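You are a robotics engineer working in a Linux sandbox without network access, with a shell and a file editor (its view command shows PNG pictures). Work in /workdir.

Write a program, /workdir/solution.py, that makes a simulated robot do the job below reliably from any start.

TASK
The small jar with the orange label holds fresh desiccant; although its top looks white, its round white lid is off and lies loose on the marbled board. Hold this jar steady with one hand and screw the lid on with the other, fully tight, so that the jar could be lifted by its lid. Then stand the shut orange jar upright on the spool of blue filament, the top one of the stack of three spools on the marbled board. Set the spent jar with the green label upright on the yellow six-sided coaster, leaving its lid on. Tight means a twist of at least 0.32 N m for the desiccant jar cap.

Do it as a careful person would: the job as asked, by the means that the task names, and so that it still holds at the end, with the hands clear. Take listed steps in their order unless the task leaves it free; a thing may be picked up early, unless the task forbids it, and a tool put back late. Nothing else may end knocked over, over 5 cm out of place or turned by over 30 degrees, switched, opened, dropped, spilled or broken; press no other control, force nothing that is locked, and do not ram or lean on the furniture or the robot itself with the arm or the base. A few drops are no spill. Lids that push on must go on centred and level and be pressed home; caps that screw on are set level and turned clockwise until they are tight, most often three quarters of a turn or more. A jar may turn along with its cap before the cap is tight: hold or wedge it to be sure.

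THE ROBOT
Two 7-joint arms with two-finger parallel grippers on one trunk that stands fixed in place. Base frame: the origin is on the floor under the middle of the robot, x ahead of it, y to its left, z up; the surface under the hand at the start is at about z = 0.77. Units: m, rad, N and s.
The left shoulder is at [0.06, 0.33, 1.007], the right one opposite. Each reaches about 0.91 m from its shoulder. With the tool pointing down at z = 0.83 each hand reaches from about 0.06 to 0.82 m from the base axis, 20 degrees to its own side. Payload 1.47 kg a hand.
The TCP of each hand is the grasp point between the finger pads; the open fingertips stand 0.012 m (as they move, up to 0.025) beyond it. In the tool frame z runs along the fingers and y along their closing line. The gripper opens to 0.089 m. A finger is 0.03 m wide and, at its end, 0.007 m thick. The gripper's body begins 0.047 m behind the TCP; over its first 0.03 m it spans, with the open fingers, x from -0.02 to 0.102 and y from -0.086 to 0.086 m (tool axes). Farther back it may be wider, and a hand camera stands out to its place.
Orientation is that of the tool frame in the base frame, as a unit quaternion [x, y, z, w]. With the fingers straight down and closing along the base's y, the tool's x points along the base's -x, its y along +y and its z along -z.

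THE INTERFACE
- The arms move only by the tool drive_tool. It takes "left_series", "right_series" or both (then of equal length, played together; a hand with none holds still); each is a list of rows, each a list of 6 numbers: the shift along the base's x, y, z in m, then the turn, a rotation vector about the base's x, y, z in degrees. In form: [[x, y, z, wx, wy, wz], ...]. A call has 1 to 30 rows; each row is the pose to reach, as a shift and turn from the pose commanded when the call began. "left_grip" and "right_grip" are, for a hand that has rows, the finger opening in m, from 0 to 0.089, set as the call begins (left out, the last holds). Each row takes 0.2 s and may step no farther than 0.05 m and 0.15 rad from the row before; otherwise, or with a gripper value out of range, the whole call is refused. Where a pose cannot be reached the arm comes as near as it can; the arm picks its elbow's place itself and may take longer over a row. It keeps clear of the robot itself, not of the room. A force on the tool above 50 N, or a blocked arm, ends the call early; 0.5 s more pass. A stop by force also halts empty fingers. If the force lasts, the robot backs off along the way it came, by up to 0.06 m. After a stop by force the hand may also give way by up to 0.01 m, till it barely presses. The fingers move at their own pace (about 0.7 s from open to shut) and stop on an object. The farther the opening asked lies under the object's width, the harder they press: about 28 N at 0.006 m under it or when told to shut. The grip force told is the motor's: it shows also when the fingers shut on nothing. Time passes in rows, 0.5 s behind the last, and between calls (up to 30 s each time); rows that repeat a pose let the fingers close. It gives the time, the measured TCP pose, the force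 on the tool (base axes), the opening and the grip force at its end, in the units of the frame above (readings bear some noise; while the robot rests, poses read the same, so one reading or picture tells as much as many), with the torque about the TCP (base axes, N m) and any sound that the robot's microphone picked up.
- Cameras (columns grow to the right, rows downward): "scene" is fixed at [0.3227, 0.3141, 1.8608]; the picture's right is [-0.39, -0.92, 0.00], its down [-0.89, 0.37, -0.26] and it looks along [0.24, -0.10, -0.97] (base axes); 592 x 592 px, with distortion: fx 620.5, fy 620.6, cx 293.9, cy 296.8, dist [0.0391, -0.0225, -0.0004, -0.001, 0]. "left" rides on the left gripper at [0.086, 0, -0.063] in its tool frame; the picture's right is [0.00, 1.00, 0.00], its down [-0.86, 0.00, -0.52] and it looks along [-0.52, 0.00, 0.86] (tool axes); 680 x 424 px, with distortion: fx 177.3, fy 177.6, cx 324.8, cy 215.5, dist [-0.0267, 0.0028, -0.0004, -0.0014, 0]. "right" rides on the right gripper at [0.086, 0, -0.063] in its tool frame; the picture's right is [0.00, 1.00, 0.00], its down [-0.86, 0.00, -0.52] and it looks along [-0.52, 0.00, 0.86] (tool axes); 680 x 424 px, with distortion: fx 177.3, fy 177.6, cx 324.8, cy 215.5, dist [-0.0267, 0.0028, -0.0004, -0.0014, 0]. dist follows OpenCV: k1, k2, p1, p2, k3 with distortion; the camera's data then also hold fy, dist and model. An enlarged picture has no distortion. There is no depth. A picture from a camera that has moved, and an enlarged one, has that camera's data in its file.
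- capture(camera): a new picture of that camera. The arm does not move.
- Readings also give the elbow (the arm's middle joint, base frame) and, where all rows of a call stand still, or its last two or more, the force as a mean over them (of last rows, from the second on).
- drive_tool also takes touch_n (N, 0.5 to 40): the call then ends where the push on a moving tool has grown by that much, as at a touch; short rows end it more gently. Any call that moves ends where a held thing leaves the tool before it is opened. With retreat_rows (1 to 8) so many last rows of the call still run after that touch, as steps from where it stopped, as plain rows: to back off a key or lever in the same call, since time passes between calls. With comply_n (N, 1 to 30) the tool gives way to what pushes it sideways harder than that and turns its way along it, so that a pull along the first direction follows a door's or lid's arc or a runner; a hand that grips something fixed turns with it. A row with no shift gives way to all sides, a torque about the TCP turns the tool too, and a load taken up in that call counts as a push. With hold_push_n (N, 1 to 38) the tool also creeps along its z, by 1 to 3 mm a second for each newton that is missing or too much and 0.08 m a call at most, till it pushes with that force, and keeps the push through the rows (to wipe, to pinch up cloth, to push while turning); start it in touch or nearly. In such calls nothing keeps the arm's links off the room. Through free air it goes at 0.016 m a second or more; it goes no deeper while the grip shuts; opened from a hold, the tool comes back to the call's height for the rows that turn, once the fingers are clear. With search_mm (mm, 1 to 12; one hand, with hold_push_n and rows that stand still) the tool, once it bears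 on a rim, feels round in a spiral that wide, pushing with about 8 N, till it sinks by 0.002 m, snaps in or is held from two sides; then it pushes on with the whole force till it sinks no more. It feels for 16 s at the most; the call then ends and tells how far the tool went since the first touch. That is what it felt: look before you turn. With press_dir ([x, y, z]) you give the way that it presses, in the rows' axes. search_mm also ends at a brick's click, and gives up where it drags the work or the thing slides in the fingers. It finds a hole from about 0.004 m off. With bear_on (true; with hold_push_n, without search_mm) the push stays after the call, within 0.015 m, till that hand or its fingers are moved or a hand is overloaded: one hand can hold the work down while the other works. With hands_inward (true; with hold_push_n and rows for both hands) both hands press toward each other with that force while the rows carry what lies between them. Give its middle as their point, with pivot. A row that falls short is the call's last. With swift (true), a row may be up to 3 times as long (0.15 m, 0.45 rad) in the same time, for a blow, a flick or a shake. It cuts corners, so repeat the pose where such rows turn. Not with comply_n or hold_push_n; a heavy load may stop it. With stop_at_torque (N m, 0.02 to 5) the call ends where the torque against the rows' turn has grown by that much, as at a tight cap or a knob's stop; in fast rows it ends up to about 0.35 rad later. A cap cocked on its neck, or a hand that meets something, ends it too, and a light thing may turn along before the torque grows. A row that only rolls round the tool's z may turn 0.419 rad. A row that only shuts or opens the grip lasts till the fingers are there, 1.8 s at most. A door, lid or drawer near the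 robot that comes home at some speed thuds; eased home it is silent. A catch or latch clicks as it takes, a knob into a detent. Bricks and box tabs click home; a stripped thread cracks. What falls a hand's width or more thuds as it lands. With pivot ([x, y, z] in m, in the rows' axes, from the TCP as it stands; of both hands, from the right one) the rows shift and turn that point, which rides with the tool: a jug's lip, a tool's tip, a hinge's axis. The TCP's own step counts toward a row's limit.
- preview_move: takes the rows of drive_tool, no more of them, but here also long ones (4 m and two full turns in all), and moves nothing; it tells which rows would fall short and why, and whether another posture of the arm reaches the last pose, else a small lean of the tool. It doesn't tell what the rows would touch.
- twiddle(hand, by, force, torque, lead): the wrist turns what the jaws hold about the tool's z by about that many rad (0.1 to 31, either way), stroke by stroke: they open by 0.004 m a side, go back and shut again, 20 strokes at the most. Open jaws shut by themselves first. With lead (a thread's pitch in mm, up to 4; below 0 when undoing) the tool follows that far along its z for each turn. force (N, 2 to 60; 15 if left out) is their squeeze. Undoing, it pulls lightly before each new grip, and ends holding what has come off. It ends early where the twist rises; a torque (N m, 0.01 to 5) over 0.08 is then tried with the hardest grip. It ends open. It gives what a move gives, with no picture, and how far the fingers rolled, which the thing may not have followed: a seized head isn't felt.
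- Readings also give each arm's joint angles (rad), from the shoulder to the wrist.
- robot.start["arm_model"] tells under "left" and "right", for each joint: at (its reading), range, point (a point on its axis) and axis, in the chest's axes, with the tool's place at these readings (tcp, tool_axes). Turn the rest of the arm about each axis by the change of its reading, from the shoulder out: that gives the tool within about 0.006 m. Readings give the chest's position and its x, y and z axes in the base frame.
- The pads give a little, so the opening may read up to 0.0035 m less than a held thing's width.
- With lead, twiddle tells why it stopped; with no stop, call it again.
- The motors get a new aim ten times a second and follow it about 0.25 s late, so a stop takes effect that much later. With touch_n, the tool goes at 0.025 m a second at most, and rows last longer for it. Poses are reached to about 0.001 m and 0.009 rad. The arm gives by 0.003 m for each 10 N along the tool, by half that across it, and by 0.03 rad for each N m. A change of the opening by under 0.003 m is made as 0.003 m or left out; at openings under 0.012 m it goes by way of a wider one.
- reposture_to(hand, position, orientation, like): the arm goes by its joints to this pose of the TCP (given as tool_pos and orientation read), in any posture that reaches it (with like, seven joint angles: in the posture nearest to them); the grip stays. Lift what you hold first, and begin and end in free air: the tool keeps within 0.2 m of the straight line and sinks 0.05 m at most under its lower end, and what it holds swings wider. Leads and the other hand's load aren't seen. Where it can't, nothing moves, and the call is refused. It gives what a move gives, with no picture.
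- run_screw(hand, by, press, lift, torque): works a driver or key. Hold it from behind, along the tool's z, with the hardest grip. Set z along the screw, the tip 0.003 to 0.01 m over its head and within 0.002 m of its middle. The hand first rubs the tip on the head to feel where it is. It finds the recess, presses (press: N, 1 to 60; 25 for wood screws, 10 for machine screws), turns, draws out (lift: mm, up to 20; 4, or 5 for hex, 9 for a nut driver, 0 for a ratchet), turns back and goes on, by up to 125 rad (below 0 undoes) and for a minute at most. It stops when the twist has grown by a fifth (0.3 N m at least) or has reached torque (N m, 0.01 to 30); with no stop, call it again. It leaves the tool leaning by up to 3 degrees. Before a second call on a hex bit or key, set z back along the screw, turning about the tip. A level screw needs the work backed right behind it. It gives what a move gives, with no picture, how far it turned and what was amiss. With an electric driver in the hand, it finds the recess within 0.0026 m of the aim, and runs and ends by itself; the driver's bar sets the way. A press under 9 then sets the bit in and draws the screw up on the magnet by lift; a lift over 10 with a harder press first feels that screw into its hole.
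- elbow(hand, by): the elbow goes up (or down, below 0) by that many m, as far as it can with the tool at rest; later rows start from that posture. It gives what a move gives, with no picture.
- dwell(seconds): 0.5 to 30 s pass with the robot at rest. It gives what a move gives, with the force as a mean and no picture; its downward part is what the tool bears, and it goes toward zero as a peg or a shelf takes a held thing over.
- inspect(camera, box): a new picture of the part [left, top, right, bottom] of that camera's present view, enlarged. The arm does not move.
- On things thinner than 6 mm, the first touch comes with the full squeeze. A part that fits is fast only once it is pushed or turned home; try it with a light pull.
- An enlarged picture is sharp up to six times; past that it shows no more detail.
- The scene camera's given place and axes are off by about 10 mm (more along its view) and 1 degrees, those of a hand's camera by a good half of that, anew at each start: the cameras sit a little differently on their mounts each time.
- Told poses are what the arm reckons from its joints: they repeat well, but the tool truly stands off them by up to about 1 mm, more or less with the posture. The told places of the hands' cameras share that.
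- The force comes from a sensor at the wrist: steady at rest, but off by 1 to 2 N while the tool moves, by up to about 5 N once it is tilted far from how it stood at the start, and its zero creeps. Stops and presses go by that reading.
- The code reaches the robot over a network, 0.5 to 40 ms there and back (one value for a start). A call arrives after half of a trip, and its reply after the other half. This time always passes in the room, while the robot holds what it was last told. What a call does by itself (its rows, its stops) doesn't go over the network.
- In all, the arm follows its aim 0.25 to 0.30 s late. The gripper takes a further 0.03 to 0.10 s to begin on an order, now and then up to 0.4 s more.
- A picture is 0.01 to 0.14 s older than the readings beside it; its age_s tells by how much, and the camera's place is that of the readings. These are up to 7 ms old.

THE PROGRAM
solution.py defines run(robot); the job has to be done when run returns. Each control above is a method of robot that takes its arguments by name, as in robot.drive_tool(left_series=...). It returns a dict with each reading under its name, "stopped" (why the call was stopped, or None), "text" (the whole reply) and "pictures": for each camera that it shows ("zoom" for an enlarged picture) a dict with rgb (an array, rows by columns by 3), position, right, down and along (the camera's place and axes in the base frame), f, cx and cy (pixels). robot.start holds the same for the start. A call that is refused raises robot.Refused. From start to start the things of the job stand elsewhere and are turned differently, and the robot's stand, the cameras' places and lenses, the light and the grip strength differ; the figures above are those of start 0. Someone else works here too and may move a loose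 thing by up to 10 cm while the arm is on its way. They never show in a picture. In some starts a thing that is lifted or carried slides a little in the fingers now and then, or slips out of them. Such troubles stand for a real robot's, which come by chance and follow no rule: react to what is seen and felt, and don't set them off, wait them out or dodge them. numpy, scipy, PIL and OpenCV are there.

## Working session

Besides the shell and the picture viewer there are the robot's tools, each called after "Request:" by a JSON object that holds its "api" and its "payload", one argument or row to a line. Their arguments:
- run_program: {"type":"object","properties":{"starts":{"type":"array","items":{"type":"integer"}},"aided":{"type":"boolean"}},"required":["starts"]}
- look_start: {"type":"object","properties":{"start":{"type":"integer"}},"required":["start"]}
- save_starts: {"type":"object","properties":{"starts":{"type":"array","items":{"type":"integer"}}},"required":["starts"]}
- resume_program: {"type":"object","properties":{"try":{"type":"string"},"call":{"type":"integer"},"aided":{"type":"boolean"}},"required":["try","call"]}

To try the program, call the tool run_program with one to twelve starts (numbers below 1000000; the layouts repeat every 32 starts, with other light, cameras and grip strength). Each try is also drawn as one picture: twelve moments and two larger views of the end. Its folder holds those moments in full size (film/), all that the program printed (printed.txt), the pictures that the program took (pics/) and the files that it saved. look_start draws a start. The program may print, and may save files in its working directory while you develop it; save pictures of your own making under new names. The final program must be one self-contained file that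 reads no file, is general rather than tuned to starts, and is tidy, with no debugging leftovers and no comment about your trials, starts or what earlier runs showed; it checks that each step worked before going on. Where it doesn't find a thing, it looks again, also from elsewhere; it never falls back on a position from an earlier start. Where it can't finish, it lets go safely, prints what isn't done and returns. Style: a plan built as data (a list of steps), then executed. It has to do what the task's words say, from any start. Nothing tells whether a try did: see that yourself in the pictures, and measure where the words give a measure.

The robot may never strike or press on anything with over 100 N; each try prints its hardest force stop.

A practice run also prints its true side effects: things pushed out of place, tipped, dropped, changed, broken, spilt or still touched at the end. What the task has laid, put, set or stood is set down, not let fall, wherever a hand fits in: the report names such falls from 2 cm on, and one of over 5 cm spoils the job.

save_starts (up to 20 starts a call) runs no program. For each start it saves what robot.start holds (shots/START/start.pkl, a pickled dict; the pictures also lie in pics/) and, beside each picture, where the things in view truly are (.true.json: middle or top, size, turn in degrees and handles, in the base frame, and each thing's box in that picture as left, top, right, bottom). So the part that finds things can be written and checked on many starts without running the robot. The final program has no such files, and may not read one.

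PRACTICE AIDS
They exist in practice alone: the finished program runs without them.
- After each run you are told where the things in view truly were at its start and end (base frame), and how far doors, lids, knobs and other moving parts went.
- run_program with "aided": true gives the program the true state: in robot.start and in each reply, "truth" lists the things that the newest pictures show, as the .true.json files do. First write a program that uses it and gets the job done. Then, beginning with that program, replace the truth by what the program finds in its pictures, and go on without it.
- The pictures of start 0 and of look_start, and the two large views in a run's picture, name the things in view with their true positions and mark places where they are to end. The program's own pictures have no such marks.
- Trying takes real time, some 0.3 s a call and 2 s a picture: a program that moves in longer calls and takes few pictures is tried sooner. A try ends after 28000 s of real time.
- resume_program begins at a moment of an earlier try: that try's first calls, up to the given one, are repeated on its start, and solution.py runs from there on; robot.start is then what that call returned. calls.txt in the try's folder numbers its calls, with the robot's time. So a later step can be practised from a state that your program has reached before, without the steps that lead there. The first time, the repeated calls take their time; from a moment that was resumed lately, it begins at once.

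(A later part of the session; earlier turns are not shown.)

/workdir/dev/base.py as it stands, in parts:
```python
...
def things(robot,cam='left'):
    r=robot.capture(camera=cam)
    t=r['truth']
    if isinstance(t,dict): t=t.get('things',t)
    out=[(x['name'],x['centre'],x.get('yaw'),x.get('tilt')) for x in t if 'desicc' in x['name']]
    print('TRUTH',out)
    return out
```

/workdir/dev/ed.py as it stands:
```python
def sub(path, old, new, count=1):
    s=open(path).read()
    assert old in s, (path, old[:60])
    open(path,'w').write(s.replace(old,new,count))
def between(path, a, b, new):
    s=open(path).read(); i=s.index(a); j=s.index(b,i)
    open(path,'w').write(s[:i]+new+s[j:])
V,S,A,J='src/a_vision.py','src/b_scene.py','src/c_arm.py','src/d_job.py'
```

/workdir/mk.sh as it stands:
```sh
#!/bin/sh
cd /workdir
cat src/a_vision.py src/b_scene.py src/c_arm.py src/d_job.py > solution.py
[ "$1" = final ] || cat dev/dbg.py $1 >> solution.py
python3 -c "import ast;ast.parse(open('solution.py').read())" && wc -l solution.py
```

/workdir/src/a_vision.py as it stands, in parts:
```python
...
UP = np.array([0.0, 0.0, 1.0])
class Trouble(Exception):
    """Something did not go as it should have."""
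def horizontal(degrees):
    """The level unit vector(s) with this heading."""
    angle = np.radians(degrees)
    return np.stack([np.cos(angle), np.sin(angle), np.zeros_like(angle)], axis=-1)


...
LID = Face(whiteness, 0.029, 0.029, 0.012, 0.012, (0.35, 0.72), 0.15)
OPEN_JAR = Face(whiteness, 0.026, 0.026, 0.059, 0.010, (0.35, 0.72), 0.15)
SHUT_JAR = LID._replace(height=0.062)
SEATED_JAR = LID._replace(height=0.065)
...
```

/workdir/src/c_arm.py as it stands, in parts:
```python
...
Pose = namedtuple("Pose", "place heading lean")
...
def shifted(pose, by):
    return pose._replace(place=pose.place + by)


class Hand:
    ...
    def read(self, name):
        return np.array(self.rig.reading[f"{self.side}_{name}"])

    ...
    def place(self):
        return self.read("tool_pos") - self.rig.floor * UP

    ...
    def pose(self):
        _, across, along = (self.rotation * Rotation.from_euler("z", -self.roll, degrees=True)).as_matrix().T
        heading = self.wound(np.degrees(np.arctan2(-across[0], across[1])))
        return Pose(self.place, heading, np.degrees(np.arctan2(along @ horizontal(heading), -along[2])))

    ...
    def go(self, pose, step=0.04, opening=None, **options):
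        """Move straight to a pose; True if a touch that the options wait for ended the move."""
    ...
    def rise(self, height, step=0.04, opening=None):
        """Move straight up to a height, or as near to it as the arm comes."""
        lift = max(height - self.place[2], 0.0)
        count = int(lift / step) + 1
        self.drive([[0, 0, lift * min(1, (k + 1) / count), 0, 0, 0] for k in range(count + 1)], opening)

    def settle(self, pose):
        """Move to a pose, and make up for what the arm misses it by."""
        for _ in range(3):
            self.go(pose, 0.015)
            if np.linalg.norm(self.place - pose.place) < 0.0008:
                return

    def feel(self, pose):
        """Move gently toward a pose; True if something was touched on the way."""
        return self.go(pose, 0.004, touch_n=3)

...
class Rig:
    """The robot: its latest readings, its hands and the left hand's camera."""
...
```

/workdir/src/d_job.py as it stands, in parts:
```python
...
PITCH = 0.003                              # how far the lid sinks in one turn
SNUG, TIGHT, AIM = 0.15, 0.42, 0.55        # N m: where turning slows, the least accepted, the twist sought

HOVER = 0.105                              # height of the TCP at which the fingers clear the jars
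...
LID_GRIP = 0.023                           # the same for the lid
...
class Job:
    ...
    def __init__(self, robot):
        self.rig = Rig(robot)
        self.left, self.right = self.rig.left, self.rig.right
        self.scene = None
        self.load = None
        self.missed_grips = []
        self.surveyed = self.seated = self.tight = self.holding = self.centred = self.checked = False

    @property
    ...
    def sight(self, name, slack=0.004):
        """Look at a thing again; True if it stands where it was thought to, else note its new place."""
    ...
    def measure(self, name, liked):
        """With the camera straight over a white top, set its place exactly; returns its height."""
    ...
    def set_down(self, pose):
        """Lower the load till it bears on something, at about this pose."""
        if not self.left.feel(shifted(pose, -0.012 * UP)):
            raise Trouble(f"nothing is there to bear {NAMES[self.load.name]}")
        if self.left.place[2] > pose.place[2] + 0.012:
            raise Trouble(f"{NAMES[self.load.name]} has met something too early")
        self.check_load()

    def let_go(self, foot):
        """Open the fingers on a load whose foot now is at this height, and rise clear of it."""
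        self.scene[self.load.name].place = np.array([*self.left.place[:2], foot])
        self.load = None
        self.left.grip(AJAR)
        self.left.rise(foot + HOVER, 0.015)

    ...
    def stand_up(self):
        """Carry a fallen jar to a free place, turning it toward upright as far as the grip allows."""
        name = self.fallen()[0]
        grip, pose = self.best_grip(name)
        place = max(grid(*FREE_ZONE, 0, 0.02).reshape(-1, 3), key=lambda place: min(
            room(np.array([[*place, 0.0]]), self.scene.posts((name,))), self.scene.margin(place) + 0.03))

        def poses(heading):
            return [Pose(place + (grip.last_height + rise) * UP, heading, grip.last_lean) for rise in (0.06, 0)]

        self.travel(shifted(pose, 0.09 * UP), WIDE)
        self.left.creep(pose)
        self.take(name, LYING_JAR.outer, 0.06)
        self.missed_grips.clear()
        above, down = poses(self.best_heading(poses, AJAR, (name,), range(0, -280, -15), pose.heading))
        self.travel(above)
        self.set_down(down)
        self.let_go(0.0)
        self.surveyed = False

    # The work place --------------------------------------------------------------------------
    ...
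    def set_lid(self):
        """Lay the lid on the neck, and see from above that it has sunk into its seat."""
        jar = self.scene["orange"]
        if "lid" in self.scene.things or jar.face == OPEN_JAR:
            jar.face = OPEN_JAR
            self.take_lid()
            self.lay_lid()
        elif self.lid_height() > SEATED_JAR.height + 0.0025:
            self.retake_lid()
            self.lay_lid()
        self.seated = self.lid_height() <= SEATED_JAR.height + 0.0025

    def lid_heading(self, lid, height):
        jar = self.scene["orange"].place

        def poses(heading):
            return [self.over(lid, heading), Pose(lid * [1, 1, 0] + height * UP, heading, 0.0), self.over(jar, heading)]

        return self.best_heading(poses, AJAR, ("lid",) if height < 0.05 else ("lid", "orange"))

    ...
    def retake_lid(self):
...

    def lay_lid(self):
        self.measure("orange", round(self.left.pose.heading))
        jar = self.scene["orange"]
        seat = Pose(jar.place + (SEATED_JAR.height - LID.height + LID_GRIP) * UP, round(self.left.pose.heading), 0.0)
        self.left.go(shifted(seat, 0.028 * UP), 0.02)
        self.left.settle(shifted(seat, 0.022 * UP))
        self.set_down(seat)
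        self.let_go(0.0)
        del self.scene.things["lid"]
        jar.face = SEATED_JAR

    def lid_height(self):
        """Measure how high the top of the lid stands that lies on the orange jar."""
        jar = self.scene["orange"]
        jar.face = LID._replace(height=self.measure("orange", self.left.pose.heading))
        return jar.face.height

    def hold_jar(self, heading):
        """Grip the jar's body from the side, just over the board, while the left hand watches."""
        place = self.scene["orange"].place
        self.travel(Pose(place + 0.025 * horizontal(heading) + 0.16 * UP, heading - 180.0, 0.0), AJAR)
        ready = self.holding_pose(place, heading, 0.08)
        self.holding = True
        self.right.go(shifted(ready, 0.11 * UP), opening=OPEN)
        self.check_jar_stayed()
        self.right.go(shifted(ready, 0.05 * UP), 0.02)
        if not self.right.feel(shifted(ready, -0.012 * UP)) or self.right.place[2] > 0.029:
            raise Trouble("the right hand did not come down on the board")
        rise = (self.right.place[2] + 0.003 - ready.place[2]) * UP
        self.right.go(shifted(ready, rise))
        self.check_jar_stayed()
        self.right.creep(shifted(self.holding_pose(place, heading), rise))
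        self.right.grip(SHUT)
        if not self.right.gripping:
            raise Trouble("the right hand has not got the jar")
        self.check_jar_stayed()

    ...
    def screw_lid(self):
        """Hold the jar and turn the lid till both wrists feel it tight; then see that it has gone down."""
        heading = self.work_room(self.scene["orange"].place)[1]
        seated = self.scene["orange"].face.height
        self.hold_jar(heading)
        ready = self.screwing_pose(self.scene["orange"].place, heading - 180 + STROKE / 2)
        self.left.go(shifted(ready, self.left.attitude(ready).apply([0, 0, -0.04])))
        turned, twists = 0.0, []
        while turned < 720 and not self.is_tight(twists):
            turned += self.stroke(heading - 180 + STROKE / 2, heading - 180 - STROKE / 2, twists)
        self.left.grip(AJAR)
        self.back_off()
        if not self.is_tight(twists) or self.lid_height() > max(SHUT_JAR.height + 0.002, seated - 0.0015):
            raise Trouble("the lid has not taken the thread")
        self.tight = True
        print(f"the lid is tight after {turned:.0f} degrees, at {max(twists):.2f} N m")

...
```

```bash
cd /workdir; sed -n 186,215p runs/020_start42/log.txt | grep -E "^  #[0-9]+ t|moments|^>" | cut -c1-170; for s in 36 37 38 40 41 43 44 45 47; do echo -n "$s: "; grep moments runs/020_start$s/log.txt | tail -7 | awk '{printf "%s %s %s %s |", $2,$3,$4,$5}'; echo; done
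```

```text
  #100 t133.2 l [0.412, 0.3329, 0.8617] w 0.0675 F [0.3, -0.9, -0.6] Tz 0.0 -0.19 {}   q [-0.1, -0.3, -0.1, 2.8, 0.7, 0.6, 1.5]
  #101 t134.1 l [0.411, 0.3326, 0.863] w 0.0675 F [0.4, -1.1, -0.3] Tz 0.0 -0.18 {}   q [-0.1, -0.3, -0.1, 2.8, 0.7, 0.6, 1.5]
  moments [0.001 0.188] -54.8
  #102 t135.2 l [0.4116, 0.3332, 0.8636] w 0.0581 F [2.2, 0.6, 0.3] Tz 0.03 -0.17 {'left_grip': 0.04}   q [-0.1, -0.3, -0.1, 2.8, 0.7, 0.6, 1.5]
  #103 t136.0 l [0.4118, 0.333, 0.8636] w 0.0581 F [1.0, 1.6, 3.3] Tz 0.01 -0.18 {}   q [-0.1, -0.3, -0.1, 2.8, 0.7, 0.6, 1.5]
  #104 t138.8 l [0.4135, 0.3333, 0.8632] w 0.0581 F [-0.8, -1.1, 1.1] Tz -0.25 0.09 {'stop_at_torque': 0.15} stopped in row 12 (left hand): the torque grew by the amount 
  #105 t139.7 l [0.4138, 0.3335, 0.8631] w 0.0581 F [-0.3, -1.7, 0.4] Tz 0.24 -0.42 {}   q [-0.1, -0.1, -0.2, 2.5, 0.5, 1.0, 0.9]
  moments [0.238 0.429] -95.5
  #106 t140.7 l [0.4139, 0.3335, 0.8632] w 0.0581 F [-0.2, -1.9, 0.2] Tz 0.28 -0.46 {}   q [-0.1, -0.1, -0.2, 2.5, 0.5, 1.0, 0.9]
  moments [0.278 0.465] -98.5
  #107 t141.6 l [0.414, 0.3334, 0.8632] w 0.0581 F [-0.6, -1.8, 0.6] Tz 0.35 -0.53 {}   q [-0.1, -0.1, -0.2, 2.5, 0.5, 1.0, 0.8]
  moments [0.349 0.535] -101.5
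  #108 t142.5 l [0.4141, 0.3334, 0.8632] w 0.0581 F [-0.6, -1.9, 0.3] Tz 0.41 -0.61 {}   q [-0.1, -0.1, -0.2, 2.5, 0.4, 1.0, 0.8]
  moments [0.408 0.615] -104.5
  #109 t143.5 l [0.4144, 0.3333, 0.8631] w 0.0581 F [-0.9, -1.9, 0.8] Tz 0.46 -0.62 {}   q [-0.1, -0.1, -0.2, 2.4, 0.4, 1.0, 0.8]
  moments [0.458 0.621] -107.2
  #110 t144.4 l [0.4143, 0.3334, 0.8631] w 0.0581 F [-0.5, -1.9, 0.5] Tz 0.54 -0.72 {}   q [-0.1, -0.0, -0.2, 2.4, 0.4, 1.1, 0.7]
  moments [0.538 0.726] -110.3
  #111 t145.4 l [0.4143, 0.3334, 0.8631] w 0.0581 F [-0.6, -2.0, 0.3] Tz 0.54 -0.74 {}   q [-0.1, -0.0, -0.2, 2.4, 0.4, 1.1, 0.7]
  moments [0.538 0.744] -113.2
  #112 t146.3 l [0.4147, 0.3328, 0.8632] w 0.0581 F [-0.5, -0.7, 0.5] Tz 0.53 -0.74 {}   q [-0.0, -0.0, -0.2, 2.4, 0.4, 1.1, 0.7]
  moments [0.529 0.748] -116.3
  #113 t147.2 l [0.4144, 0.3327, 0.8632] w 0.0581 F [-0.1, -1.3, 0.6] Tz 0.83 -1.0 {}   q [-0.0, -0.0, -0.2, 2.4, 0.4, 1.1, 0.6]
  moments [0.828 1.006] -118.4
  #114 t148.2 l [0.4147, 0.3321, 0.8631] w 0.0721 F [-0.1, -1.6, 0.7] Tz -0.06 -0.19 {'left_grip': 0.072}   q [-0.0, -0.0, -0.2, 2.4, 0.4, 1.1, 0.6]
  #115 t149.7 l [0.4251, 0.3513, 0.9082] w 0.0721 F [-0.3, -1.8, 0.4] Tz -0.06 -0.15 {}   q [-0.1, -0.0, -0.2, 2.3, 0.3, 1.3, 0.6]
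  #116 t150.7 l [0.4253, 0.3512, 0.9107] w 0.0721 F [-0.3, -1.5, 0.5] Tz -0.05 -0.2 {}   q [-0.1, -0.0, -0.2, 2.3, 0.3, 1.3, 0.6]
  #117 t151.8 r [0.4124, 0.3243, 0.8117] w 0.0805 F [-1.3, -1.2, -0.9] Tz -0.06 -0.19 {'right_grip': 0.08}   q [0.9, 0.9, 0.1, 1.6, 2.1, 0.6, -2.6]
  #118 t153.7 r [0.4127, 0.2445, 0.8265] w 0.0805 F [-1.3, -1.2, -1.0] Tz -0.05 -0.19 {}   q [0.8, 0.7, 0.1, 1.9, 2.1, 0.8, -2.6]
36: [ 0.02 -0.03] -55.0 |[0.278 0.264] -97.8  |[0.34 0.321] -101.0  |[0.4 0.367] -103.7  |[0.459 0.442] -106.5  |[0.519 0.469] -109.5  |[0.588 0.553] -112.4  |
37: [-0.021 -0.449] -55.3  |[ 0.229 -0.205] -96.4 |[ 0.289 -0.137] -99.5 |[ 0.339 -0.08 ] |[ 0.4 -0.012] -105.1 |[0.47 0.061] -108.0  |[0.54 0.108] -110.9  |
38: [0.278 0.234] -97.2  |[0.329 0.322] -100.1  |[0.381 0.36 ] -103.0 |[0.471 0.419] -105.8  |[0.459 0.422] -108.8  |[0.517 0.5 ] -111.9 |[0.599 0.52 ] -114.7 |
40: [ 0.01 -0.001] -55.3 |[0.25 0.232] -96.2  |[0.332 0.29 ] -99.0 |[0.413 0.369] -102.1  |[0.463 0.428] -104.8  |[0.544 0.507] -107.7  |[0.604 0.556] -110.7  |
41: [-0.02 0.313] -55.2  |[0.261 0.55 ] -96.6 |[0.311 0.61 ] -99.2 |[0.381 0.678] -102.1  |[0.43 0.749] -105.1  |[0.479 0.832] -108.0  |[0.579 0.889] -110.7  |
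43: [-0.031 0.06 ] -55.0 |[0.222 0.274] -95.3  |[0.291 0.344] -98.3  |[0.342 0.413] -101.3  |[0.401 0.478] -103.9  |[0.494 0.531] -106.8  |[0.542 0.639] -109.8  |
44: [-0.01 -0.053] -55.2  |[0.259 0.189] -96.3  |[0.309 0.247] -99.3  |[0.391 0.295] -102.3  |[0.481 0.384] -105.3  |[0.53 0.478] -107.9  |[0.611 0.507] -110.9  |
45: [0.198 0.13 ] -94.1 |[0.269 0.209] -97.1  |[0.318 0.271] -99.8  |[0.399 0.36 ] -102.9 |[0.439 0.429] -105.6  |[0.509 0.44 ] -108.4 |[0.569 0.539] -111.7  |
47: [ 0. -0.04] -54.9 |[0.279 0.206] -94.7  |[0.331 0.25 ] -97.7 |[0.359 0.3 ] -100.7 |[0.461 0.399] -103.6  |[0.492 0.448] -106.6  |[0.559 0.514] -109.3  |
```

```bash
cd /workdir; ls runs/020_start39; cat runs/020_start39/printed.txt; ls runs | tail -15; sed -n 60,135p runs/020_start46/log.txt | cut -c1-175
```

```text
calls.txt
film
film.png
log.txt
pics
printed.txt
solution.py
survey1.pkl
survey2.pkl
the lid is tight after 272 degrees, at 0.75 N m
all done
calls 189 real 1652
019_start26
019_start28
019_start29
020_start36
020_start37
020_start38
020_start39
020_start40
020_start41
020_start42
020_start43
020_start44
020_start45
020_start46
020_start47
  changed 0.000 of 16059
  #33 t43.4 l [0.4697, 0.2694, 0.8209] w 0.0567 F [0.1, 0.2, 0.7] Tz 0.0 0.08 {'touch_n': 3} stopped in row 13 (left hand): the force on the tool changed by as much as was ask
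  #34 cap 
  changed 0.000 of 16059
> let_go 0.0
  #35 t44.3 l [0.4696, 0.2694, 0.8208] w 0.0716 F [0.3, 0.0, 0.0] Tz 0.0 0.09 {'left_grip': 0.072}   q [-0.2, 0.1, 0.4, 2.4, -0.0, 0.6, 1.9]
  #36 t46.0 l [0.4697, 0.2696, 0.8909] w 0.0716 F [0.0, 0.2, -0.1] Tz 0.0 0.12 {}   q [-0.2, -0.1, 0.4, 2.4, 0.0, 0.9, 1.9]
> sight orange
  #37 cap 
  search h0.059 [(0.58, [0.471, 0.274, 0.0])]
< sight False
  place [0.4712 0.2739 0.    ]
> set_lid
> best_heading 0.072
< best_heading -70.0
> measure lid -70.0
> best_heading 0.072 -70.0
< best_heading -70.0
  #40 t47.6 l [0.4705, 0.1173, 0.8958] w 0.0716 F [0.2, 0.2, -0.1] Tz -0.01 0.11 {'left_grip': 0.072}   q [-0.0, 0.1, 0.5, 2.2, -0.0, 0.9, 2.4]
  #41 cap 
  disc [0.4417 0.1985 0.7976] 1.0
< measure 0.01178663084531073
  place [ 0.4417  0.1985 -0.    ]
  #43 t49.0 l [0.4421, 0.1991, 0.8907] w 0.0716 F [0.2, 0.0, -0.1] Tz 0.0 0.12 {'left_grip': 0.072}   q [-0.1, -0.1, 0.4, 2.4, 0.1, 0.9, 2.2]
> sight lid 0.004
  #44 cap 
  search h0.012 [(0.92, [0.441, 0.199, -0.0])]
< sight True
  place [ 0.4417  0.1985 -0.    ]
  #45 t50.1 l [0.4416, 0.198, 0.8608] w 0.0716 F [0.2, 0.3, 0.1] Tz 0.0 0.11 {}   q [-0.1, -0.1, 0.4, 2.4, 0.0, 0.8, 2.2]
  #46 t54.0 l [0.4412, 0.1986, 0.8045] w 0.0716 F [-0.3, 0.6, 0.8] Tz -0.01 0.09 {'touch_n': 3} stopped in row 17 (left hand): the force on the tool changed by as much as was 
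  #47 t54.9 l [0.4419, 0.1979, 0.8091] w 0.0716 F [-0.1, 0.0, 0.0] Tz 0.01 0.09 {}   q [-0.1, 0.1, 0.4, 2.5, -0.1, 0.6, 2.3]
> take lid 0.023 0.02
  #48 t56.0 l [0.4419, 0.1979, 0.8092] w 0.0577 F [0.2, 0.1, 0.3] Tz 0.01 0.09 {'left_grip': 0.04}   q [-0.1, 0.1, 0.4, 2.5, -0.1, 0.6, 2.3]
  #49 cap 
  #50 t57.3 l [0.4417, 0.1985, 0.8295] w 0.0577 F [0.1, 0.0, -0.1] Tz 0.01 0.08 {}   q [-0.1, 0.0, 0.4, 2.5, -0.0, 0.7, 2.2]
  #51 cap 
  changed 0.000 of 7064
> measure orange -70
> best_heading 0.072 -70
< best_heading -70.0
  #53 t58.9 l [0.501, 0.1932, 0.8958] w 0.0577 F [0.1, 0.0, 0.0] Tz 0.01 0.1 {}   q [-0.1, 0.1, 0.4, 2.2, -0.0, 0.9, 2.2]
  #54 cap 
  changed 0.000 of 7064
  #55 cap 
  disc [0.4711 0.2695 0.8448] 1.0
< measure 0.05904183546197994
  place [0.4711 0.2695 0.    ]
  #57 t60.6 l [0.4712, 0.269, 0.8905] w 0.0577 F [-0.1, -0.1, -0.2] Tz 0.01 0.11 {}   q [-0.2, -0.1, 0.3, 2.4, 0.0, 0.9, 2.1]
  #58 t61.6 l [0.4709, 0.27, 0.8842] w 0.0577 F [0.1, 0.3, 0.1] Tz 0.0 0.11 {}   q [-0.2, -0.1, 0.3, 2.4, 0.0, 0.8, 2.0]
  #59 t63.4 l [0.4714, 0.2696, 0.8678] w 0.0577 F [0.0, 0.3, 0.1] Tz 0.01 0.1 {'touch_n': 3} stopped in row 6 (left hand): the force on the tool changed by as much as was aske
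  #60 cap 
  changed 0.000 of 7064
> let_go 0.0
  #61 t64.3 l [0.4714, 0.2695, 0.8678] w 0.0716 F [-0.2, 0.3, 0.1] Tz 0.01 0.1 {'left_grip': 0.072}   q [-0.2, -0.0, 0.3, 2.4, 0.0, 0.8, 2.0]
  #62 t65.4 l [0.4704, 0.2689, 0.8913] w 0.0716 F [0.0, 0.0, 0.1] Tz 0.0 0.09 {}   q [-0.2, -0.1, 0.3, 2.4, 0.0, 0.9, 2.0]
> lid_height
> measure orange -70.04953118076037
> best_heading 0.072 -70.04953118076037
< best_heading -70.04953118076037
  #64 t66.7 l [0.5008, 0.1891, 0.8965] w 0.0716 F [0.0, 0.3, 0.0] Tz 0.01 0.07 {'left_grip': 0.072}   q [-0.1, 0.1, 0.4, 2.2, -0.0, 0.9, 2.3]
  #65 cap 
  disc [0.4758 0.2685 0.8534] 1.0
< measure 0.067662361059045
  place [0.4758 0.2685 0.    ]
< lid_height 0.067662361059045
> move_jar_to_work_place
> best_heading 0.08
< best_heading -70.0
> measure orange -70.0
> best_heading 0.072 -70.0
< best_heading -70.0
  #69 t68.4 l [0.5053, 0.1878, 0.8965] w 0.0716 F [0.0, 0.2, 0.0] Tz 0.0 0.08 {'left_grip': 0.072}   q [-0.1, 0.1, 0.4, 2.2, -0.0, 0.9, 2.3]
  #70 cap 
  disc [0.4759 0.2687 0.8533] 0.94
< measure 0.0675416373752632
```

```bash
cd /workdir; python3 dev/inhand.py 020; cat dev/bias.py
```

```text
020_start36  0.4 -1.2  1.7 (0.72) |  0.7  1.9  0.2 (0.71) |  0.9  1.7 -0.1 (0.71) |  0.9  1.6  0.1 (0.70) |  0.8  1.9 -0.1 (0.77)
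020_start37  0.4  0.5 -0.0 (0.78) |  0.6  0.9 -0.2 (0.81) |  1.3  0.7  0.5 (0.76) |  1.2  0.7  0.2 (0.73) |  0.7  1.3 -0.2 (0.81)
020_start38  0.6 -0.3  0.2 (0.71) |  1.0  0.5 -0.1 (0.85) |  1.0  0.6  0.1 (0.81) |  1.0  0.6  0.1 (0.85) |  0.7  0.6 -0.3 (0.75)
020_start39 -0.5  1.1  0.4 (0.77) |  0.6  2.5 -0.8 (0.78) |  0.2  2.8 -0.9 (0.75) |  0.1  2.9 -0.8 (0.75) |  0.1  1.5  0.2 (0.82)
020_start40  0.1 -0.6  0.8 (0.67) |  0.2  1.0 -0.7 (0.72) |  0.1  0.9  0.3 (0.74) |  0.1  0.8  0.4 (0.72) |  0.4  1.0  0.2 (0.68)
020_start41  0.6  0.3  0.2 (0.72) |  0.4  0.7 -0.3 (0.83) |  0.3  0.8 -0.7 (0.78) |  0.1  0.9 -0.8 (0.74) |  0.4  0.9 -0.7 (0.71)
020_start42  0.0 -0.9 -0.5 (0.65) |  0.3  0.3 -1.1 (0.72) |  0.4  0.5 -1.1 (0.78) |  0.4  0.6 -1.1 (0.75) |  0.5  0.0 -1.0 (0.72)
020_start43  0.5 -0.3  0.2 (0.57) | -0.0  1.3 -0.6 (0.75) |  0.3  1.0 -0.8 (0.84) |  0.4  1.0 -0.8 (0.85) |  0.2  1.3 -0.9 (0.81)
020_start44  0.6  0.2  1.2 (0.82) |  0.6  0.9  0.5 (0.82) |  0.7  1.4  0.5 (0.82) |  0.7  1.5  0.5 (0.85) |  2.3 -8.3  8.1 (0.55)
020_start45  0.9  0.7  0.5 (0.78) |  1.1  1.6 -0.4 (0.82) |  0.8  1.8 -0.7 (0.83) |  0.8  1.8 -0.6 (0.85) |  0.7 -10.8  8.0 (0.50)
020_start46  0.9 -1.7  0.2 (0.81) |  0.3 -1.3  0.0 (0.81) |  1.4 -0.7  0.0 (0.84) |  1.4 -0.7  0.1 (0.82) |  1.0 -1.0 -0.0 (0.81)
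020_start47 -0.3 -0.4  0.0 (0.67) |  0.7  1.5 -0.6 (0.76) |  0.3  1.2 -0.4 (0.79) |  0.4  1.2 -0.3 (0.81) |  0.3  1.6 -0.6 (0.78)
import sys,re,glob
import numpy as np
num=lambda s:np.array([float(x) for x in re.findall(r'-?\d+\.\d*',s)])
for f in sorted(sum([glob.glob(f'runs/{p}_*/log.txt') for p in sys.argv[1:]],[])):
    L=open(f).read().split('\n'); out=''
    for i,l in enumerate(L):
        if l.startswith('> let_go 0.003') or (l.startswith('> let_go 0.0') and 'take orange' in [x for x in L[:i] if x.startswith('> take')][-1] and not any('take lid' in x for x in L[:i])):
            t=num(L[i+1].split(' l ')[1])[:3]
            try:
                k=next(k for k in range(i,len(L)) if L[k].startswith(('> measure green','> measure orange')))
                d=num(next(x for x in L[k:] if x.startswith('  disc'))); cam=num(next(x for x in L[k:] if ' l [' in x).split(' l ')[1])[:3]
            except StopIteration: continue
            h=(cam-d[:3])[:2]; h/=np.linalg.norm(h); c=np.array([-h[1],h[0]])
            out+='  %s hd %4d close %5.1f along %5.1f'%(L[k].split()[2][0],np.degrees(np.arctan2(h[1],h[0])),1000*(d[:2]-t[:2])@c,1000*(d[:2]-t[:2])@h)
    m=next(l for l in L if l.startswith('things'))
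    print(f[5:-8].ljust(12),(1000*num(m.split('mount')[1].replace('. ','.0 '))[:6]).round(0),out)
```

```bash
cd /workdir; grep -m1 "^things" runs/020_start46/log.txt; sed -n 55,62p runs/020_start46/calls.txt; cat > dev/x4.py <<'EOF'

def run(robot):
    rig=Rig(robot); rig.floor=0.7865; L=rig.left
    c,h=horizontal(20),horizontal(-70)
    mid=np.array([0.4711,0.2695,0.0])
    print('start',L.place,L.width)
    for name,d in (('c',c),('h',h)):
      for k in (0,-1,-2,-3,-4,-2,-1,0,1,2,3):
        p=mid+0.001*k*d+(-0.0012*c if name=='h' else 0)
        L.settle(Pose(p+0.088*UP,-70.,0.))
        t=L.feel(Pose(p+0.064*UP,-70.,0.))
        e=1000*(L.place-mid)
        print(name,k,t,'c %.1f h %.1f z %.1f'%(e@c,e@h,e[2]),L.read('wrist_force'),L.width)
        L.rise(0.088,0.01)
EOF
./mk.sh dev/x4.py
```

```text
things {'spool': ([0.8661, 0.3795, 0.0], 0.198), 'orange': ([0.513, 0.2795, 0.0], 0.059), 'green': ([0.5519, 0.4184, 0.0], 0.062), 'coaster': ([0.411, 0.3485, -0.0], 0.007), 'lid': ([0.4409, 0.198, -0.0], 0.012)} mount [-0.0004 -0.0018  0.0163  0.0013  0.0012  0.0071] board 0.7857833285634822
55 58.9 s capture
56 58.9 s inspect
57 60.6 s drive_tool
58 61.6 s drive_tool
59 63.4 s drive_tool
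60 63.4 s capture
61 64.3 s drive_tool
62 65.4 s drive_tool
1355 solution.py
```

Request:
{"api": "resume_program", "payload": {
  "try": "020_start46",
  "call": 58
}}

```text
start 46: the program ran to its end; ended at 151 s after 78 calls; force stops 0; side effects: gel/cap is still touched; picture: runs/021_start46/film.png
truly, at the start (base frame, m): desiccant jar middle [0.511, 0.281, 0.815], turned -28.0 degrees; filament spool middle [0.865, 0.382, 0.951], turned -10.0 degrees; desiccant jar middle [0.55, 0.42, 0.815], turned -90.0 degrees; hexagon coaster middle [0.409, 0.349, 0.789], turned -83.0 degrees; first filament printer head middle [0.696, 0.07, 0.945], slid to 0.0 (shut 0.0, open 0.235); memory stick middle [0.573, 0.03, 0.812], turned 90.0 degrees; desiccant jar cap middle [0.44, 0.2, 0.792], turned -90.0 degrees; first filament printer home button middle [0.544, -0.105, 0.821], slid to -0.0 (shut 0.0, open 0.003); first filament printer heat button middle [0.544, -0.131, 0.821], slid to -0.0 (shut 0.0, open 0.003); first filament printer first levelling wheel middle [0.67, 0.035, 0.853], turned to 0.0 degrees (shut -90.0, open 90.0); first filament printer feed tube middle [0.747, -0.025, 0.977]; first filament printer feed button middle [0.544, -0.156, 0.821], slid to -0.0 (shut 0.0, open 0.003); first filament printer gantry middle [0.757, 0.029, 0.962], slid to -0.0004 (shut -0.012, open 0.2); first filament printer extruder lever middle [0.781, 0.065, 1.011], turned to 0.0 degrees (shut 0.0, open 40.0); first filament printer print button middle [0.544, -0.182, 0.821], slid to -0.0 (shut 0.0, open 0.003); first filament printer middle [0.73, -0.012, 1.098], turned -90.0 degrees
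truly, at the end (base frame, m): desiccant jar middle [0.47, 0.269, 0.828], turned -38.0 degrees; filament spool middle [0.865, 0.382, 0.951], turned -10.0 degrees; desiccant jar middle [0.55, 0.42, 0.815], turned -90.0 degrees; hexagon coaster middle [0.409, 0.349, 0.789], turned -83.0 degrees; desiccant jar cap middle [0.47, 0.269, 0.858], turned -90.0 degrees; desiccant jar cap middle [0.55, 0.42, 0.842], turned -90.0 degrees; first filament printer wiring loom middle [0.728, 0.223, 0.857]; memory stick middle [0.573, 0.03, 0.812], turned 90.0 degrees; first filament printer home button middle [0.544, -0.105, 0.821], slid to -0.0 (shut 0.0, open 0.003); first filament printer heat button middle [0.544, -0.131, 0.821], slid to -0.0 (shut 0.0, open 0.003); first filament printer first levelling wheel middle [0.67, 0.035, 0.853], turned to 0.0 degrees (shut -90.0, open 90.0); first filament printer head middle [0.696, 0.07, 0.945], slid to 0.0 (shut 0.0, open 0.235); first filament printer feed button middle [0.544, -0.156, 0.821], slid to -0.0 (shut 0.0, open 0.003); marbled board middle [0.715, 0.095, 0.778], turned -90.0 degrees; first filament printer print button middle [0.544, -0.182, 0.821], slid to -0.0 (shut 0.0, open 0.003); first filament printer stop button middle [0.544, -0.207, 0.821], slid to -0.0 (shut 0.0, open 0.003)
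truly, parts that move: first filament printer head slides from 0 (shut) to 235 (open) mm: 0 at the start, 0 to 0 on the way, 0 at the end; first filament printer home button slides from 0 (shut) to 3 (open) mm: -0 at the start, -0 to -0 on the way, -0 at the end; first filament printer heat button slides from 0 (shut) to 3 (open) mm: -0 at the start, -0 to -0 on the way, -0 at the end; first filament printer first levelling wheel turns from -90 (shut) to 90 (open) degrees: 0 at the start, 0 to 0 on the way, 0 at the end; first filament printer feed button slides from 0 (shut) to 3 (open) mm: -0 at the start, -0 to -0 on the way, -0 at the end; first filament printer gantry slides from -12 (shut) to 200 (open) mm: -0.4 at the start, -0.4 to -0.4 on the way, -0.4 at the end; first filament printer extruder lever turns from 0 (shut) to 40 (open) degrees: 0 at the start, 0 to 0 on the way, 0 at the end; first filament printer print button slides from 0 (shut) to 3 (open) mm: -0 at the start, -0 to -0 on the way, -0 at the end
start [0.4707 0.27   0.0978] 0.0577
c 0 True c 0.8 h -0.0 z 81.0 [ 0.1  0.3 -0.1] 0.0577
c -1 True c -0.4 h 0.6 z 75.9 [-0.3  0.3  0.3] 0.0577
c -2 True c -2.8 h -0.4 z 75.8 [-0.3  0.1  0.7] 0.0577
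c -3 True c -3.1 h -0.2 z 75.9 [0.1 0.2 0.4] 0.0577
c -4 True c -4.6 h 0.3 z 75.9 [-0.1  0.   0.5] 0.0577
c -2 True c -2.0 h 0.6 z 76.0 [-0.4  0.1  0.4] 0.0577
c -1 True c -1.6 h -0.3 z 75.9 [0.3 0.2 0.6] 0.0577
c 0 True c 0.9 h 0.0 z 75.8 [-0.4  0.   0.5] 0.0577
c 1 True c 1.0 h 0.2 z 76.0 [0.1 0.5 0.3] 0.0577
c 2 True c 2.4 h -0.5 z 75.9 [ 0.  -0.2  0.5] 0.0577
c 3 True c 3.5 h -0.4 z 75.9 [-0.1  0.   0.4] 0.0577
h 0 True c -0.6 h -0.2 z 76.0 [-0.2  0.3  0.2] 0.0577
h -1 True c -1.3 h -1.2 z 75.9 [-0.1 -0.1  0. ] 0.0577
h -2 True c -0.8 h -2.3 z 75.8 [0.  0.2 0. ] 0.0577
h -3 True c -1.1 h -2.8 z 75.8 [0.1 0.6 0.2] 0.0577
h -4 True c -1.0 h -3.8 z 75.8 [ 0.2  0.4 -0.2] 0.0577
h -2 True c -0.5 h -2.2 z 75.9 [-0.4 -0.1  0.2] 0.0577
h -1 True c -1.2 h -1.0 z 75.8 [0.1 0.4 0.4] 0.0577
h 0 True c -0.6 h 0.1 z 76.0 [-0.3  0.1 -0.3] 0.0577
h 1 True c -0.8 h 1.4 z 76.0 [0. 0. 0.] 0.0577
h 2 True c -0.9 h 2.0 z 76.0 [ 0.3  0.1 -0.1] 0.0577
h 3 True c -0.6 h 3.2 z 75.9 [ 0.2  0.  -0.3] 0.0577
```

```bash
cd /workdir; grep -H -E "slid|not in the hand|left the|leaves" runs/0{0,1,2}*/printed.txt | cut -c1-170 | awk -F: '{print $1":"$2":"$3}' | sed 's/runs\///; s/\/printed.txt//' | grep -v "^01[6-9]" | head -50
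```

```text
003_start0:[{'name': 'desiccant jar', 'centre'
010_start2:green side t 60.5 [  16.   17. -105.] tilt 0 w 0.0297 stopped in row 1 (left hand): the held thing left the tool; the commanded pose is now th
011_start3:set the lid on the orange jar: stopped in row 4 (left hand)
012_start10:stand the orange jar where both hands can work: the orange jar is not in the hand
012_start10:stand the orange jar where both hands can work: the orange jar is not in the hand
012_start10:stand the orange jar where both hands can work: the orange jar is not in the hand
012_start10:set the green jar on the coaster: the green jar is not in the hand
012_start10:set the green jar on the coaster: the green jar is not in the hand
012_start10:set the green jar on the coaster: the green jar is not in the hand
012_start11:set the green jar on the coaster: the green jar is not in the hand
012_start11:set the green jar on the coaster: the green jar is not in the hand
012_start11:set the green jar on the coaster: the green jar is not in the hand
012_start13:stand the orange jar where both hands can work: the orange jar is not in the hand
012_start13:stand the orange jar where both hands can work: the orange jar is not in the hand
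012_start13:stand the orange jar where both hands can work: the orange jar is not in the hand
012_start14:stand the orange jar where both hands can work: the orange jar is not in the hand
012_start14:stand the orange jar where both hands can work: the orange jar is not in the hand
012_start14:stand the orange jar where both hands can work: the orange jar is not in the hand
012_start14:set the green jar on the coaster: the green jar is not in the hand
012_start14:set the green jar on the coaster: the green jar is not in the hand
012_start14:set the green jar on the coaster: the green jar is not in the hand
015_start19:stand the orange jar on the blue spool: stopped in row 4 (left hand)
020_start38:stand the orange jar where both hands can work: the orange jar is not in the hand
020_start38:stand the orange jar on the blue spool: the orange jar has slid in the fingers
```

```bash
cd /workdir; cat runs/011_start3/printed.txt runs/015_start19/printed.txt; grep -n -B8 -A25 "left the tool" runs/011_start3/log.txt | cut -c1-190 | head -70; for r in 013 014 015 016; do ls -d runs/${r}_* | tr '\n' ' '; echo; done
```

```text
set the lid on the orange jar: stopped in row 4 (left hand): the held thing left the tool; the commanded pose is now the measured one
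hold the orange jar and screw its lid tight: stopped in row 6 (left hand): the torque grew by the amount asked; the commanded pose is now the measured one
hold the orange jar and screw its lid tight: the orange jar has been moved
hold the orange jar and screw its lid tight: stopped in row 9 (left hand): the torque grew by the amount asked; the commanded pose is now the measured one
hold the orange jar and screw its lid tight: the orange jar has been moved
set the green jar on the coaster: the coaster is no longer where it was
set the green jar on the coaster: the coaster does not stay in one place
set the green jar on the coaster: the coaster is no longer where it was
not done: set the lid on the orange jar; hold the orange jar and screw its lid tight; stand the orange jar on the blue spool; clear the hands and check the result
calls 483 real 4946
the lid is tight after 264 degrees, at 0.56 N m
stand the orange jar on the blue spool: stopped in row 4 (left hand): the held thing left the tool; the commanded pose is now the measured one
stand the orange jar on the blue spool: the orange jar is no longer where it was
stand the orange jar on the blue spool: the orange jar is not to be seen
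not done: stand the orange jar on the blue spool; clear the hands and check the result
calls 233 real 3142
62-  place [0.3912 0.2006 0.    ]
63-  #33 t44.2 l [0.3912, 0.2001, 0.8612] w 0.0725 F [0.0, 0.2, 0.1] Tz -0.01 -0.04 {}   q [-0.3, -0.3, 0.7, 2.6, 0.3, 0.8, 2.4]
64-  #34 t48.1 l [0.3912, 0.2009, 0.8034] w 0.0732 F [-0.7, 0.5, 2.7] Tz -0.01 -0.03 {'touch_n': 3} stopped in row 17 (left hand): the force on the tool changed by as much as was asked; the 
65-  #35 t49.1 l [0.3916, 0.2003, 0.8081] w 0.0725 F [0.1, 0.0, -0.1] Tz 0.0 -0.03 {}   q [-0.4, -0.1, 0.8, 2.6, 0.1, 0.6, 2.6]
66-> take lid 0.023 0.02
67-  #36 t50.0 l [0.3917, 0.2005, 0.8095] w 0.0581 F [0.1, 0.1, 0.1] Tz -0.01 -0.03 {'left_grip': 0.04}   q [-0.4, -0.1, 0.7, 2.6, 0.1, 0.6, 2.5]
68-  #37 t51.4 l [0.3911, 0.2003, 0.8283] w 0.0581 F [0.0, 0.2, -0.2] Tz -0.01 -0.02 {}   q [-0.3, -0.2, 0.7, 2.6, 0.2, 0.6, 2.5]
69-> measure orange -50.1583579943661
70:  #38 t52.5 l [0.436, 0.2362, 0.8836] w 0.0403 F [0.2, 0.1, -0.1] Tz -0.01 -0.04 {} stopped in row 4 (left hand): the held thing left the tool; the commanded pose is now the measured one 
71:! measure stopped in row 4 (left hand): the held thing left the tool; the commanded pose is now the measured one
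72:! set_lid stopped in row 4 (left hand): the held thing left the tool; the commanded pose is now the measured one
73-> recover
74-  #39 t53.5 l [0.4362, 0.2362, 0.8835] w 0.0725 F [0.0, 0.1, 0.0] Tz -0.01 -0.01 {'left_grip': 0.072}   q [-0.4, -0.2, 0.6, 2.5, 0.2, 0.8, 2.4]
75-  #40 t54.4 l [0.4362, 0.2362, 0.8835] w 0.0725 F [0.0, 0.0, 0.0] Tz -0.02 -0.03 {}   q [-0.4, -0.2, 0.6, 2.5, 0.2, 0.8, 2.4]
76-  #41 t55.6 l [0.4362, 0.2364, 0.9107] w 0.0725 F [0.1, 0.2, -0.2] Tz -0.01 -0.04 {}   q [-0.4, -0.2, 0.6, 2.4, 0.2, 0.9, 2.4]
77-> survey
78-  #42 t57.1 l [0.4356, 0.2359, 1.0355] w 0.0888 F [0.0, 0.1, -0.1] Tz 0.0 -0.02 {'left_grip': 0.089}   q [-0.4, -0.4, 0.5, 2.2, 0.2, 1.3, 2.3]
79-  #43 t59.3 l [0.6006, 0.4006, 1.175] w 0.0888 F [0.1, 0.4, -0.7] Tz -0.02 -0.04 {}   q [-0.6, 0.0, 0.4, 1.5, 0.2, 1.3, 2.7]
80-  #44 cap [('jar', [390, 310, 815], 83.0, 0), ('jar', [500, 420, 815], -90.0, 0), ('ter', [442, 546, 789], 97.0, 0), ('cap', [408, 213, 792], -95.0, 0), ('cap', [500, 420, 842], -90.0, 0)
81-  #46 t61.1 l [0.4596, 0.4199, 1.0557] w 0.0888 F [0.0, 0.1, 0.2] Tz -0.01 0.01 {}   q [-0.6, -0.3, 0.3, 2.0, 0.1, 1.3, 2.5]
82-  #47 cap [('jar', [390, 310, 815], 83.0, 0), ('jar', [500, 420, 815], -90.0, 0), ('ter', [442, 546, 789], 97.0, 0), ('cap', [500, 420, 842], -90.0, 0), ('cap', [408, 213, 792], -95.0, 0)
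83-  #48 t66.3 l [0.3999, 0.4401, 1.0354] w 0.0888 F [0.1, 0.2, 0.0] Tz -0.01 0.02 {}   q [-0.3, -0.4, -0.0, 2.2, -0.0, 1.3, -0.1]
84-  #49 cap [('jar', [390, 310, 815], 83.0, 0), ('jar', [500, 420, 815], -90.0, 0), ('ter', [442, 546, 789], 97.0, 0), ('cap', [500, 420, 842], -90.0, 0), ('cap', [408, 213, 792], -95.0, 0)
85-  #50 t69.5 l [0.4302, 0.2195, 1.0259] w 0.0888 F [-0.1, 0.1, -0.1] Tz 0.0 0.01 {}   q [-0.3, -0.4, 0.5, 2.2, 0.2, 1.3, 1.7]
86-  #51 cap [('jar', [390, 310, 815], 83.0, 0), ('jar', [500, 420, 815], -90.0, 0), ('ter', [442, 546, 789], 97.0, 0), ('cap', [408, 213, 792], -95.0, 0), ('cap', [500, 420, 842], -90.0, 0)
87-  #52 t71.1 l [0.42, 0.2799, 1.0051] w 0.0888 F [0.1, 0.1, 0.1] Tz -0.01 -0.05 {}   q [-0.3, -0.4, 0.2, 2.3, 0.5, 1.3, 1.2]
88-  #53 cap [('jar', [390, 310, 815], 83.0, 0), ('jar', [500, 420, 815], -90.0, 0), ('ter', [442, 546, 789], 97.0, 0), ('cap', [408, 213, 792], -95.0, 0), ('cap', [500, 420, 842], -90.0, 0)
89-  search h0.198 [(0.86, [0.812, 0.383, 0.0])]
90-  search h0.059 [(0.82, [0.391, 0.31, 0.0]), (0.52, [0.504, 0.423, 0.0])]
91-  search h0.062 [(0.94, [0.501, 0.42, 0.0]), (0.46, [0.389, 0.312, 0.0])]
92-  search h0.071 [(0.91, [0.499, 0.421, 0.0]), (0.59, [0.759, 0.362, 0.0])]
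93-  search h0.062 [(0.63, [0.807, 0.47, 0.198])]
94-  search h0.007 [(0.62, [0.439, 0.546, 0.0])]
95-  search h0.012 [(0.93, [0.409, 0.214, 0.0])]
96-things {'spool': ([0.812, 0.383, 0.0], 0.198), 'orange': ([0.391, 0.31, 0.0], 0.059), 'green': ([0.501, 0.42, 0.0], 0.062), 'coaster': ([0.439, 0.546, 0.0], 0.007), 'lid': ([0.409, 0.214,
97-> set_lid
runs/013_start21 runs/013_start30 
runs/014_start12 
runs/015_start16 runs/015_start17 runs/015_start18 runs/015_start19 runs/015_start20 runs/015_start21 runs/015_start22 runs/015_start23 runs/015_start24 runs/015_start25 runs/015_start27 runs/015_start30 
runs/016_start16 runs/016_start17 runs/016_start19 runs/016_start26 runs/016_start28 runs/016_start29 runs/016_start3 runs/016_start31 runs/016_start32 runs/016_start33 runs/016_start34 runs/016_start35 
```

```bash
cd /workdir; cat dev/v13.py | head -30; cat dev/x3.py
cat > /tmp/e.py <<'EOF'
exec(open('dev/ed.py').read())
sub(J,"SNUG, TIGHT, AIM = 0.15, 0.42, 0.55        # N m: where turning slows, the least accepted, the twist sought\n",
"""SNUG, TIGHT, AIM = 0.15, 0.42, 0.5         # N m: where turning slows, the least accepted, the twist sought
SEATED, SCREWED = 0.0072, 0.0045           # the most that the top of such a lid stands over the jar's rim
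""")
sub(J,"        self.missed_grips = []\n","        self.missed_grips = []\n        self.rim = OPEN_JAR.height\n")
between(J,"        elif self.lid_height() > SEATED_JAR.height + 0.0025:","    def lid_heading",
'''        if self.lid_height() > SEATED:
            self.retake_lid()
            self.lay_lid()
            if self.lid_height() > SEATED:
                raise Trouble("the lid does not sink into its seat")
        self.seated = True

''')
between(J,"    def lay_lid(self):","    def hold_jar",
'''    def lay_lid(self):
        """Lower the lid over the neck; while it stops high, on the rim, try again a little to each side."""
        heading = round(self.left.pose.heading)
        self.rim = self.measure("orange", heading)
        jar = self.scene["orange"]
        seat = Pose(jar.place + (SEATED_JAR.height - LID.height + LID_GRIP) * UP, heading, 0.0)
        sides = horizontal(heading + np.array([-90, 90, -30, -150, 30, 150]))
        self.left.go(shifted(seat, 0.028 * UP), 0.02)
        for aside in (0, *(0.002 * sides), 0):
            self.left.settle(shifted(seat, aside + 0.016 * UP))
            self.set_down(shifted(seat, aside))
            if self.left.place[2] < seat.place[2] + 0.0025:
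                break
        self.let_go(0.0)
        del self.scene.things["lid"]
        jar.face = SEATED_JAR

    def lid_height(self):
        """Measure how far the top of the lid that lies on the orange jar stands over the jar's rim."""
        jar = self.scene["orange"]
        jar.face = LID._replace(height=self.measure("orange", self.left.pose.heading))
        return jar.face.height - self.rim

''')
sub(J,'        seated = self.scene["orange"].face.height\n','')
sub(J,"self.lid_height() > max(SHUT_JAR.height + 0.002, seated - 0.0015):","self.lid_height() > SCREWED:")
sub(J,'''        self.let_go(0.0)
        self.sight("orange")
''','''        self.let_go(0.0)
        self.sight("orange", 0.008)
''')
EOF
python3 /tmp/e.py
```

```text
import sys; __name__='m'
exec(open('dev/v8.py').read())
LOG=[]; _js=jar_scores
def jar_scores(views,name,white,middles,heading,tilt=90):
    r=_js(views,name,white,middles,heading,tilt)
    if tilt!=90: LOG.append((name[0]+str(tilt),round(float(r.max()),2)))
    return r
_f=find_lying
def find_lying(*a):
    r=_f(*a); LOG.append(('L'+a[1][0],round(float(r[0]),2))); return r
scenes={}
for f in sys.argv[1:]:
    d=f.split('/')[0]
    if d not in scenes:
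        V,S=load(f'runs/{d}/survey1.pkl'); scenes[d]=Scene(V,S['board'])
        if not f.endswith('survey1'): scenes[d].survey(V[:1],V[1:])
    sc=scenes[d]; LOG.clear(); V,S=load(f'runs/{f}.pkl'); t=time.time(); sc.survey(V[:1],V[1:])
    print(f,'%.0fs'%(time.time()-t),{n:(type(t).__name__[:2],*(t.place*1000).round().astype(int).tolist(),getattr(t,'heading',t.face.height)) for n,t in sc.things.items() if n in JARS},[n for n in sc.things if n not in JARS],LOG,flush=True)


def run(robot):
    spy=_Spy(robot); job=Job(spy); L=job.left; rng=np.random.default_rng(int(1e4*robot.start['left_tool_pos'][0]+robot.start['pictures']['left']['f']*100))
    def truth(name):
        t=spy.capture(camera='scene')['truth']; t=t.get('things') if isinstance(t,dict) else t
        return [(x['name'][-3:],np.round(x['centre'],3).tolist(),x.get('tilt')) for x in t if 'desicc' in x['name']]
    def until(done):
        tries=dict.fromkeys(PLAN,0)
        while (step:=next_step(job,tries)) and not done(step):
            tries[step]+=1
            try: step.act(job)
            except (Trouble,robot.Refused) as e:
                print('  ',step.words,e,flush=True)
                try: job.recover()
                except (Trouble,robot.Refused) as e: print('  recover',e)
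            if step is PLAN[0] and job.scene: print('   survey',{n:(t.place[:2].round(3).tolist(),type(t).__name__[:2],float(getattr(t,'heading',t.face.height))) for n,t in job.scene.things.items() if n in JARS},flush=True)
    until(lambda s: s is PLAN[5])
    for k in range(3):
        name=('orange','green','orange','orange')[k]
        try:
            job.take_jar(name,35.0,range(-60,-170,-10))
            sp=job.scene['spool'].place
            if name=='orange':
                goal=Pose(sp-0.17*horizontal(-11.)+0.273*UP,-11.0,35.0); a=L.pose; f=rng.uniform(0.6,0.95)
                L.go(blend(a,goal,f)._replace(lean=35-rng.uniform(15,40)))
            else:
                P=grid((0.4,0.25),(0.6,0.55),0,0.02).reshape(-1,3); P=[p for p in P if room(np.array([[*p,0.]]),job.scene.posts((name,)))>0.07]
                L.go(shifted(L.pose,0.05*UP)); L.go(Pose(P[rng.integers(len(P))]+0.1*UP,rng.uniform(-200,-30),-40.0))
            job.load=None; L.grip(0.089); job.rig.reading=spy.dwell(seconds=2); job.surveyed=False
            print('drop',name,L.place.round(3),flush=True); _log('DROP',name)
            L.go(L.pose._replace(place=L.place*[1,1,0]+0.27*UP,lean=0.0))
            until(lambda s: s not in PLAN[:2])
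            print('  ->',_TR.get('now'),flush=True)
        except Trouble as e:
            print('x',e); job.recover(); until(lambda s: s not in PLAN[:2]); break
    until(lambda s: False); print('checked',job.checked)
```

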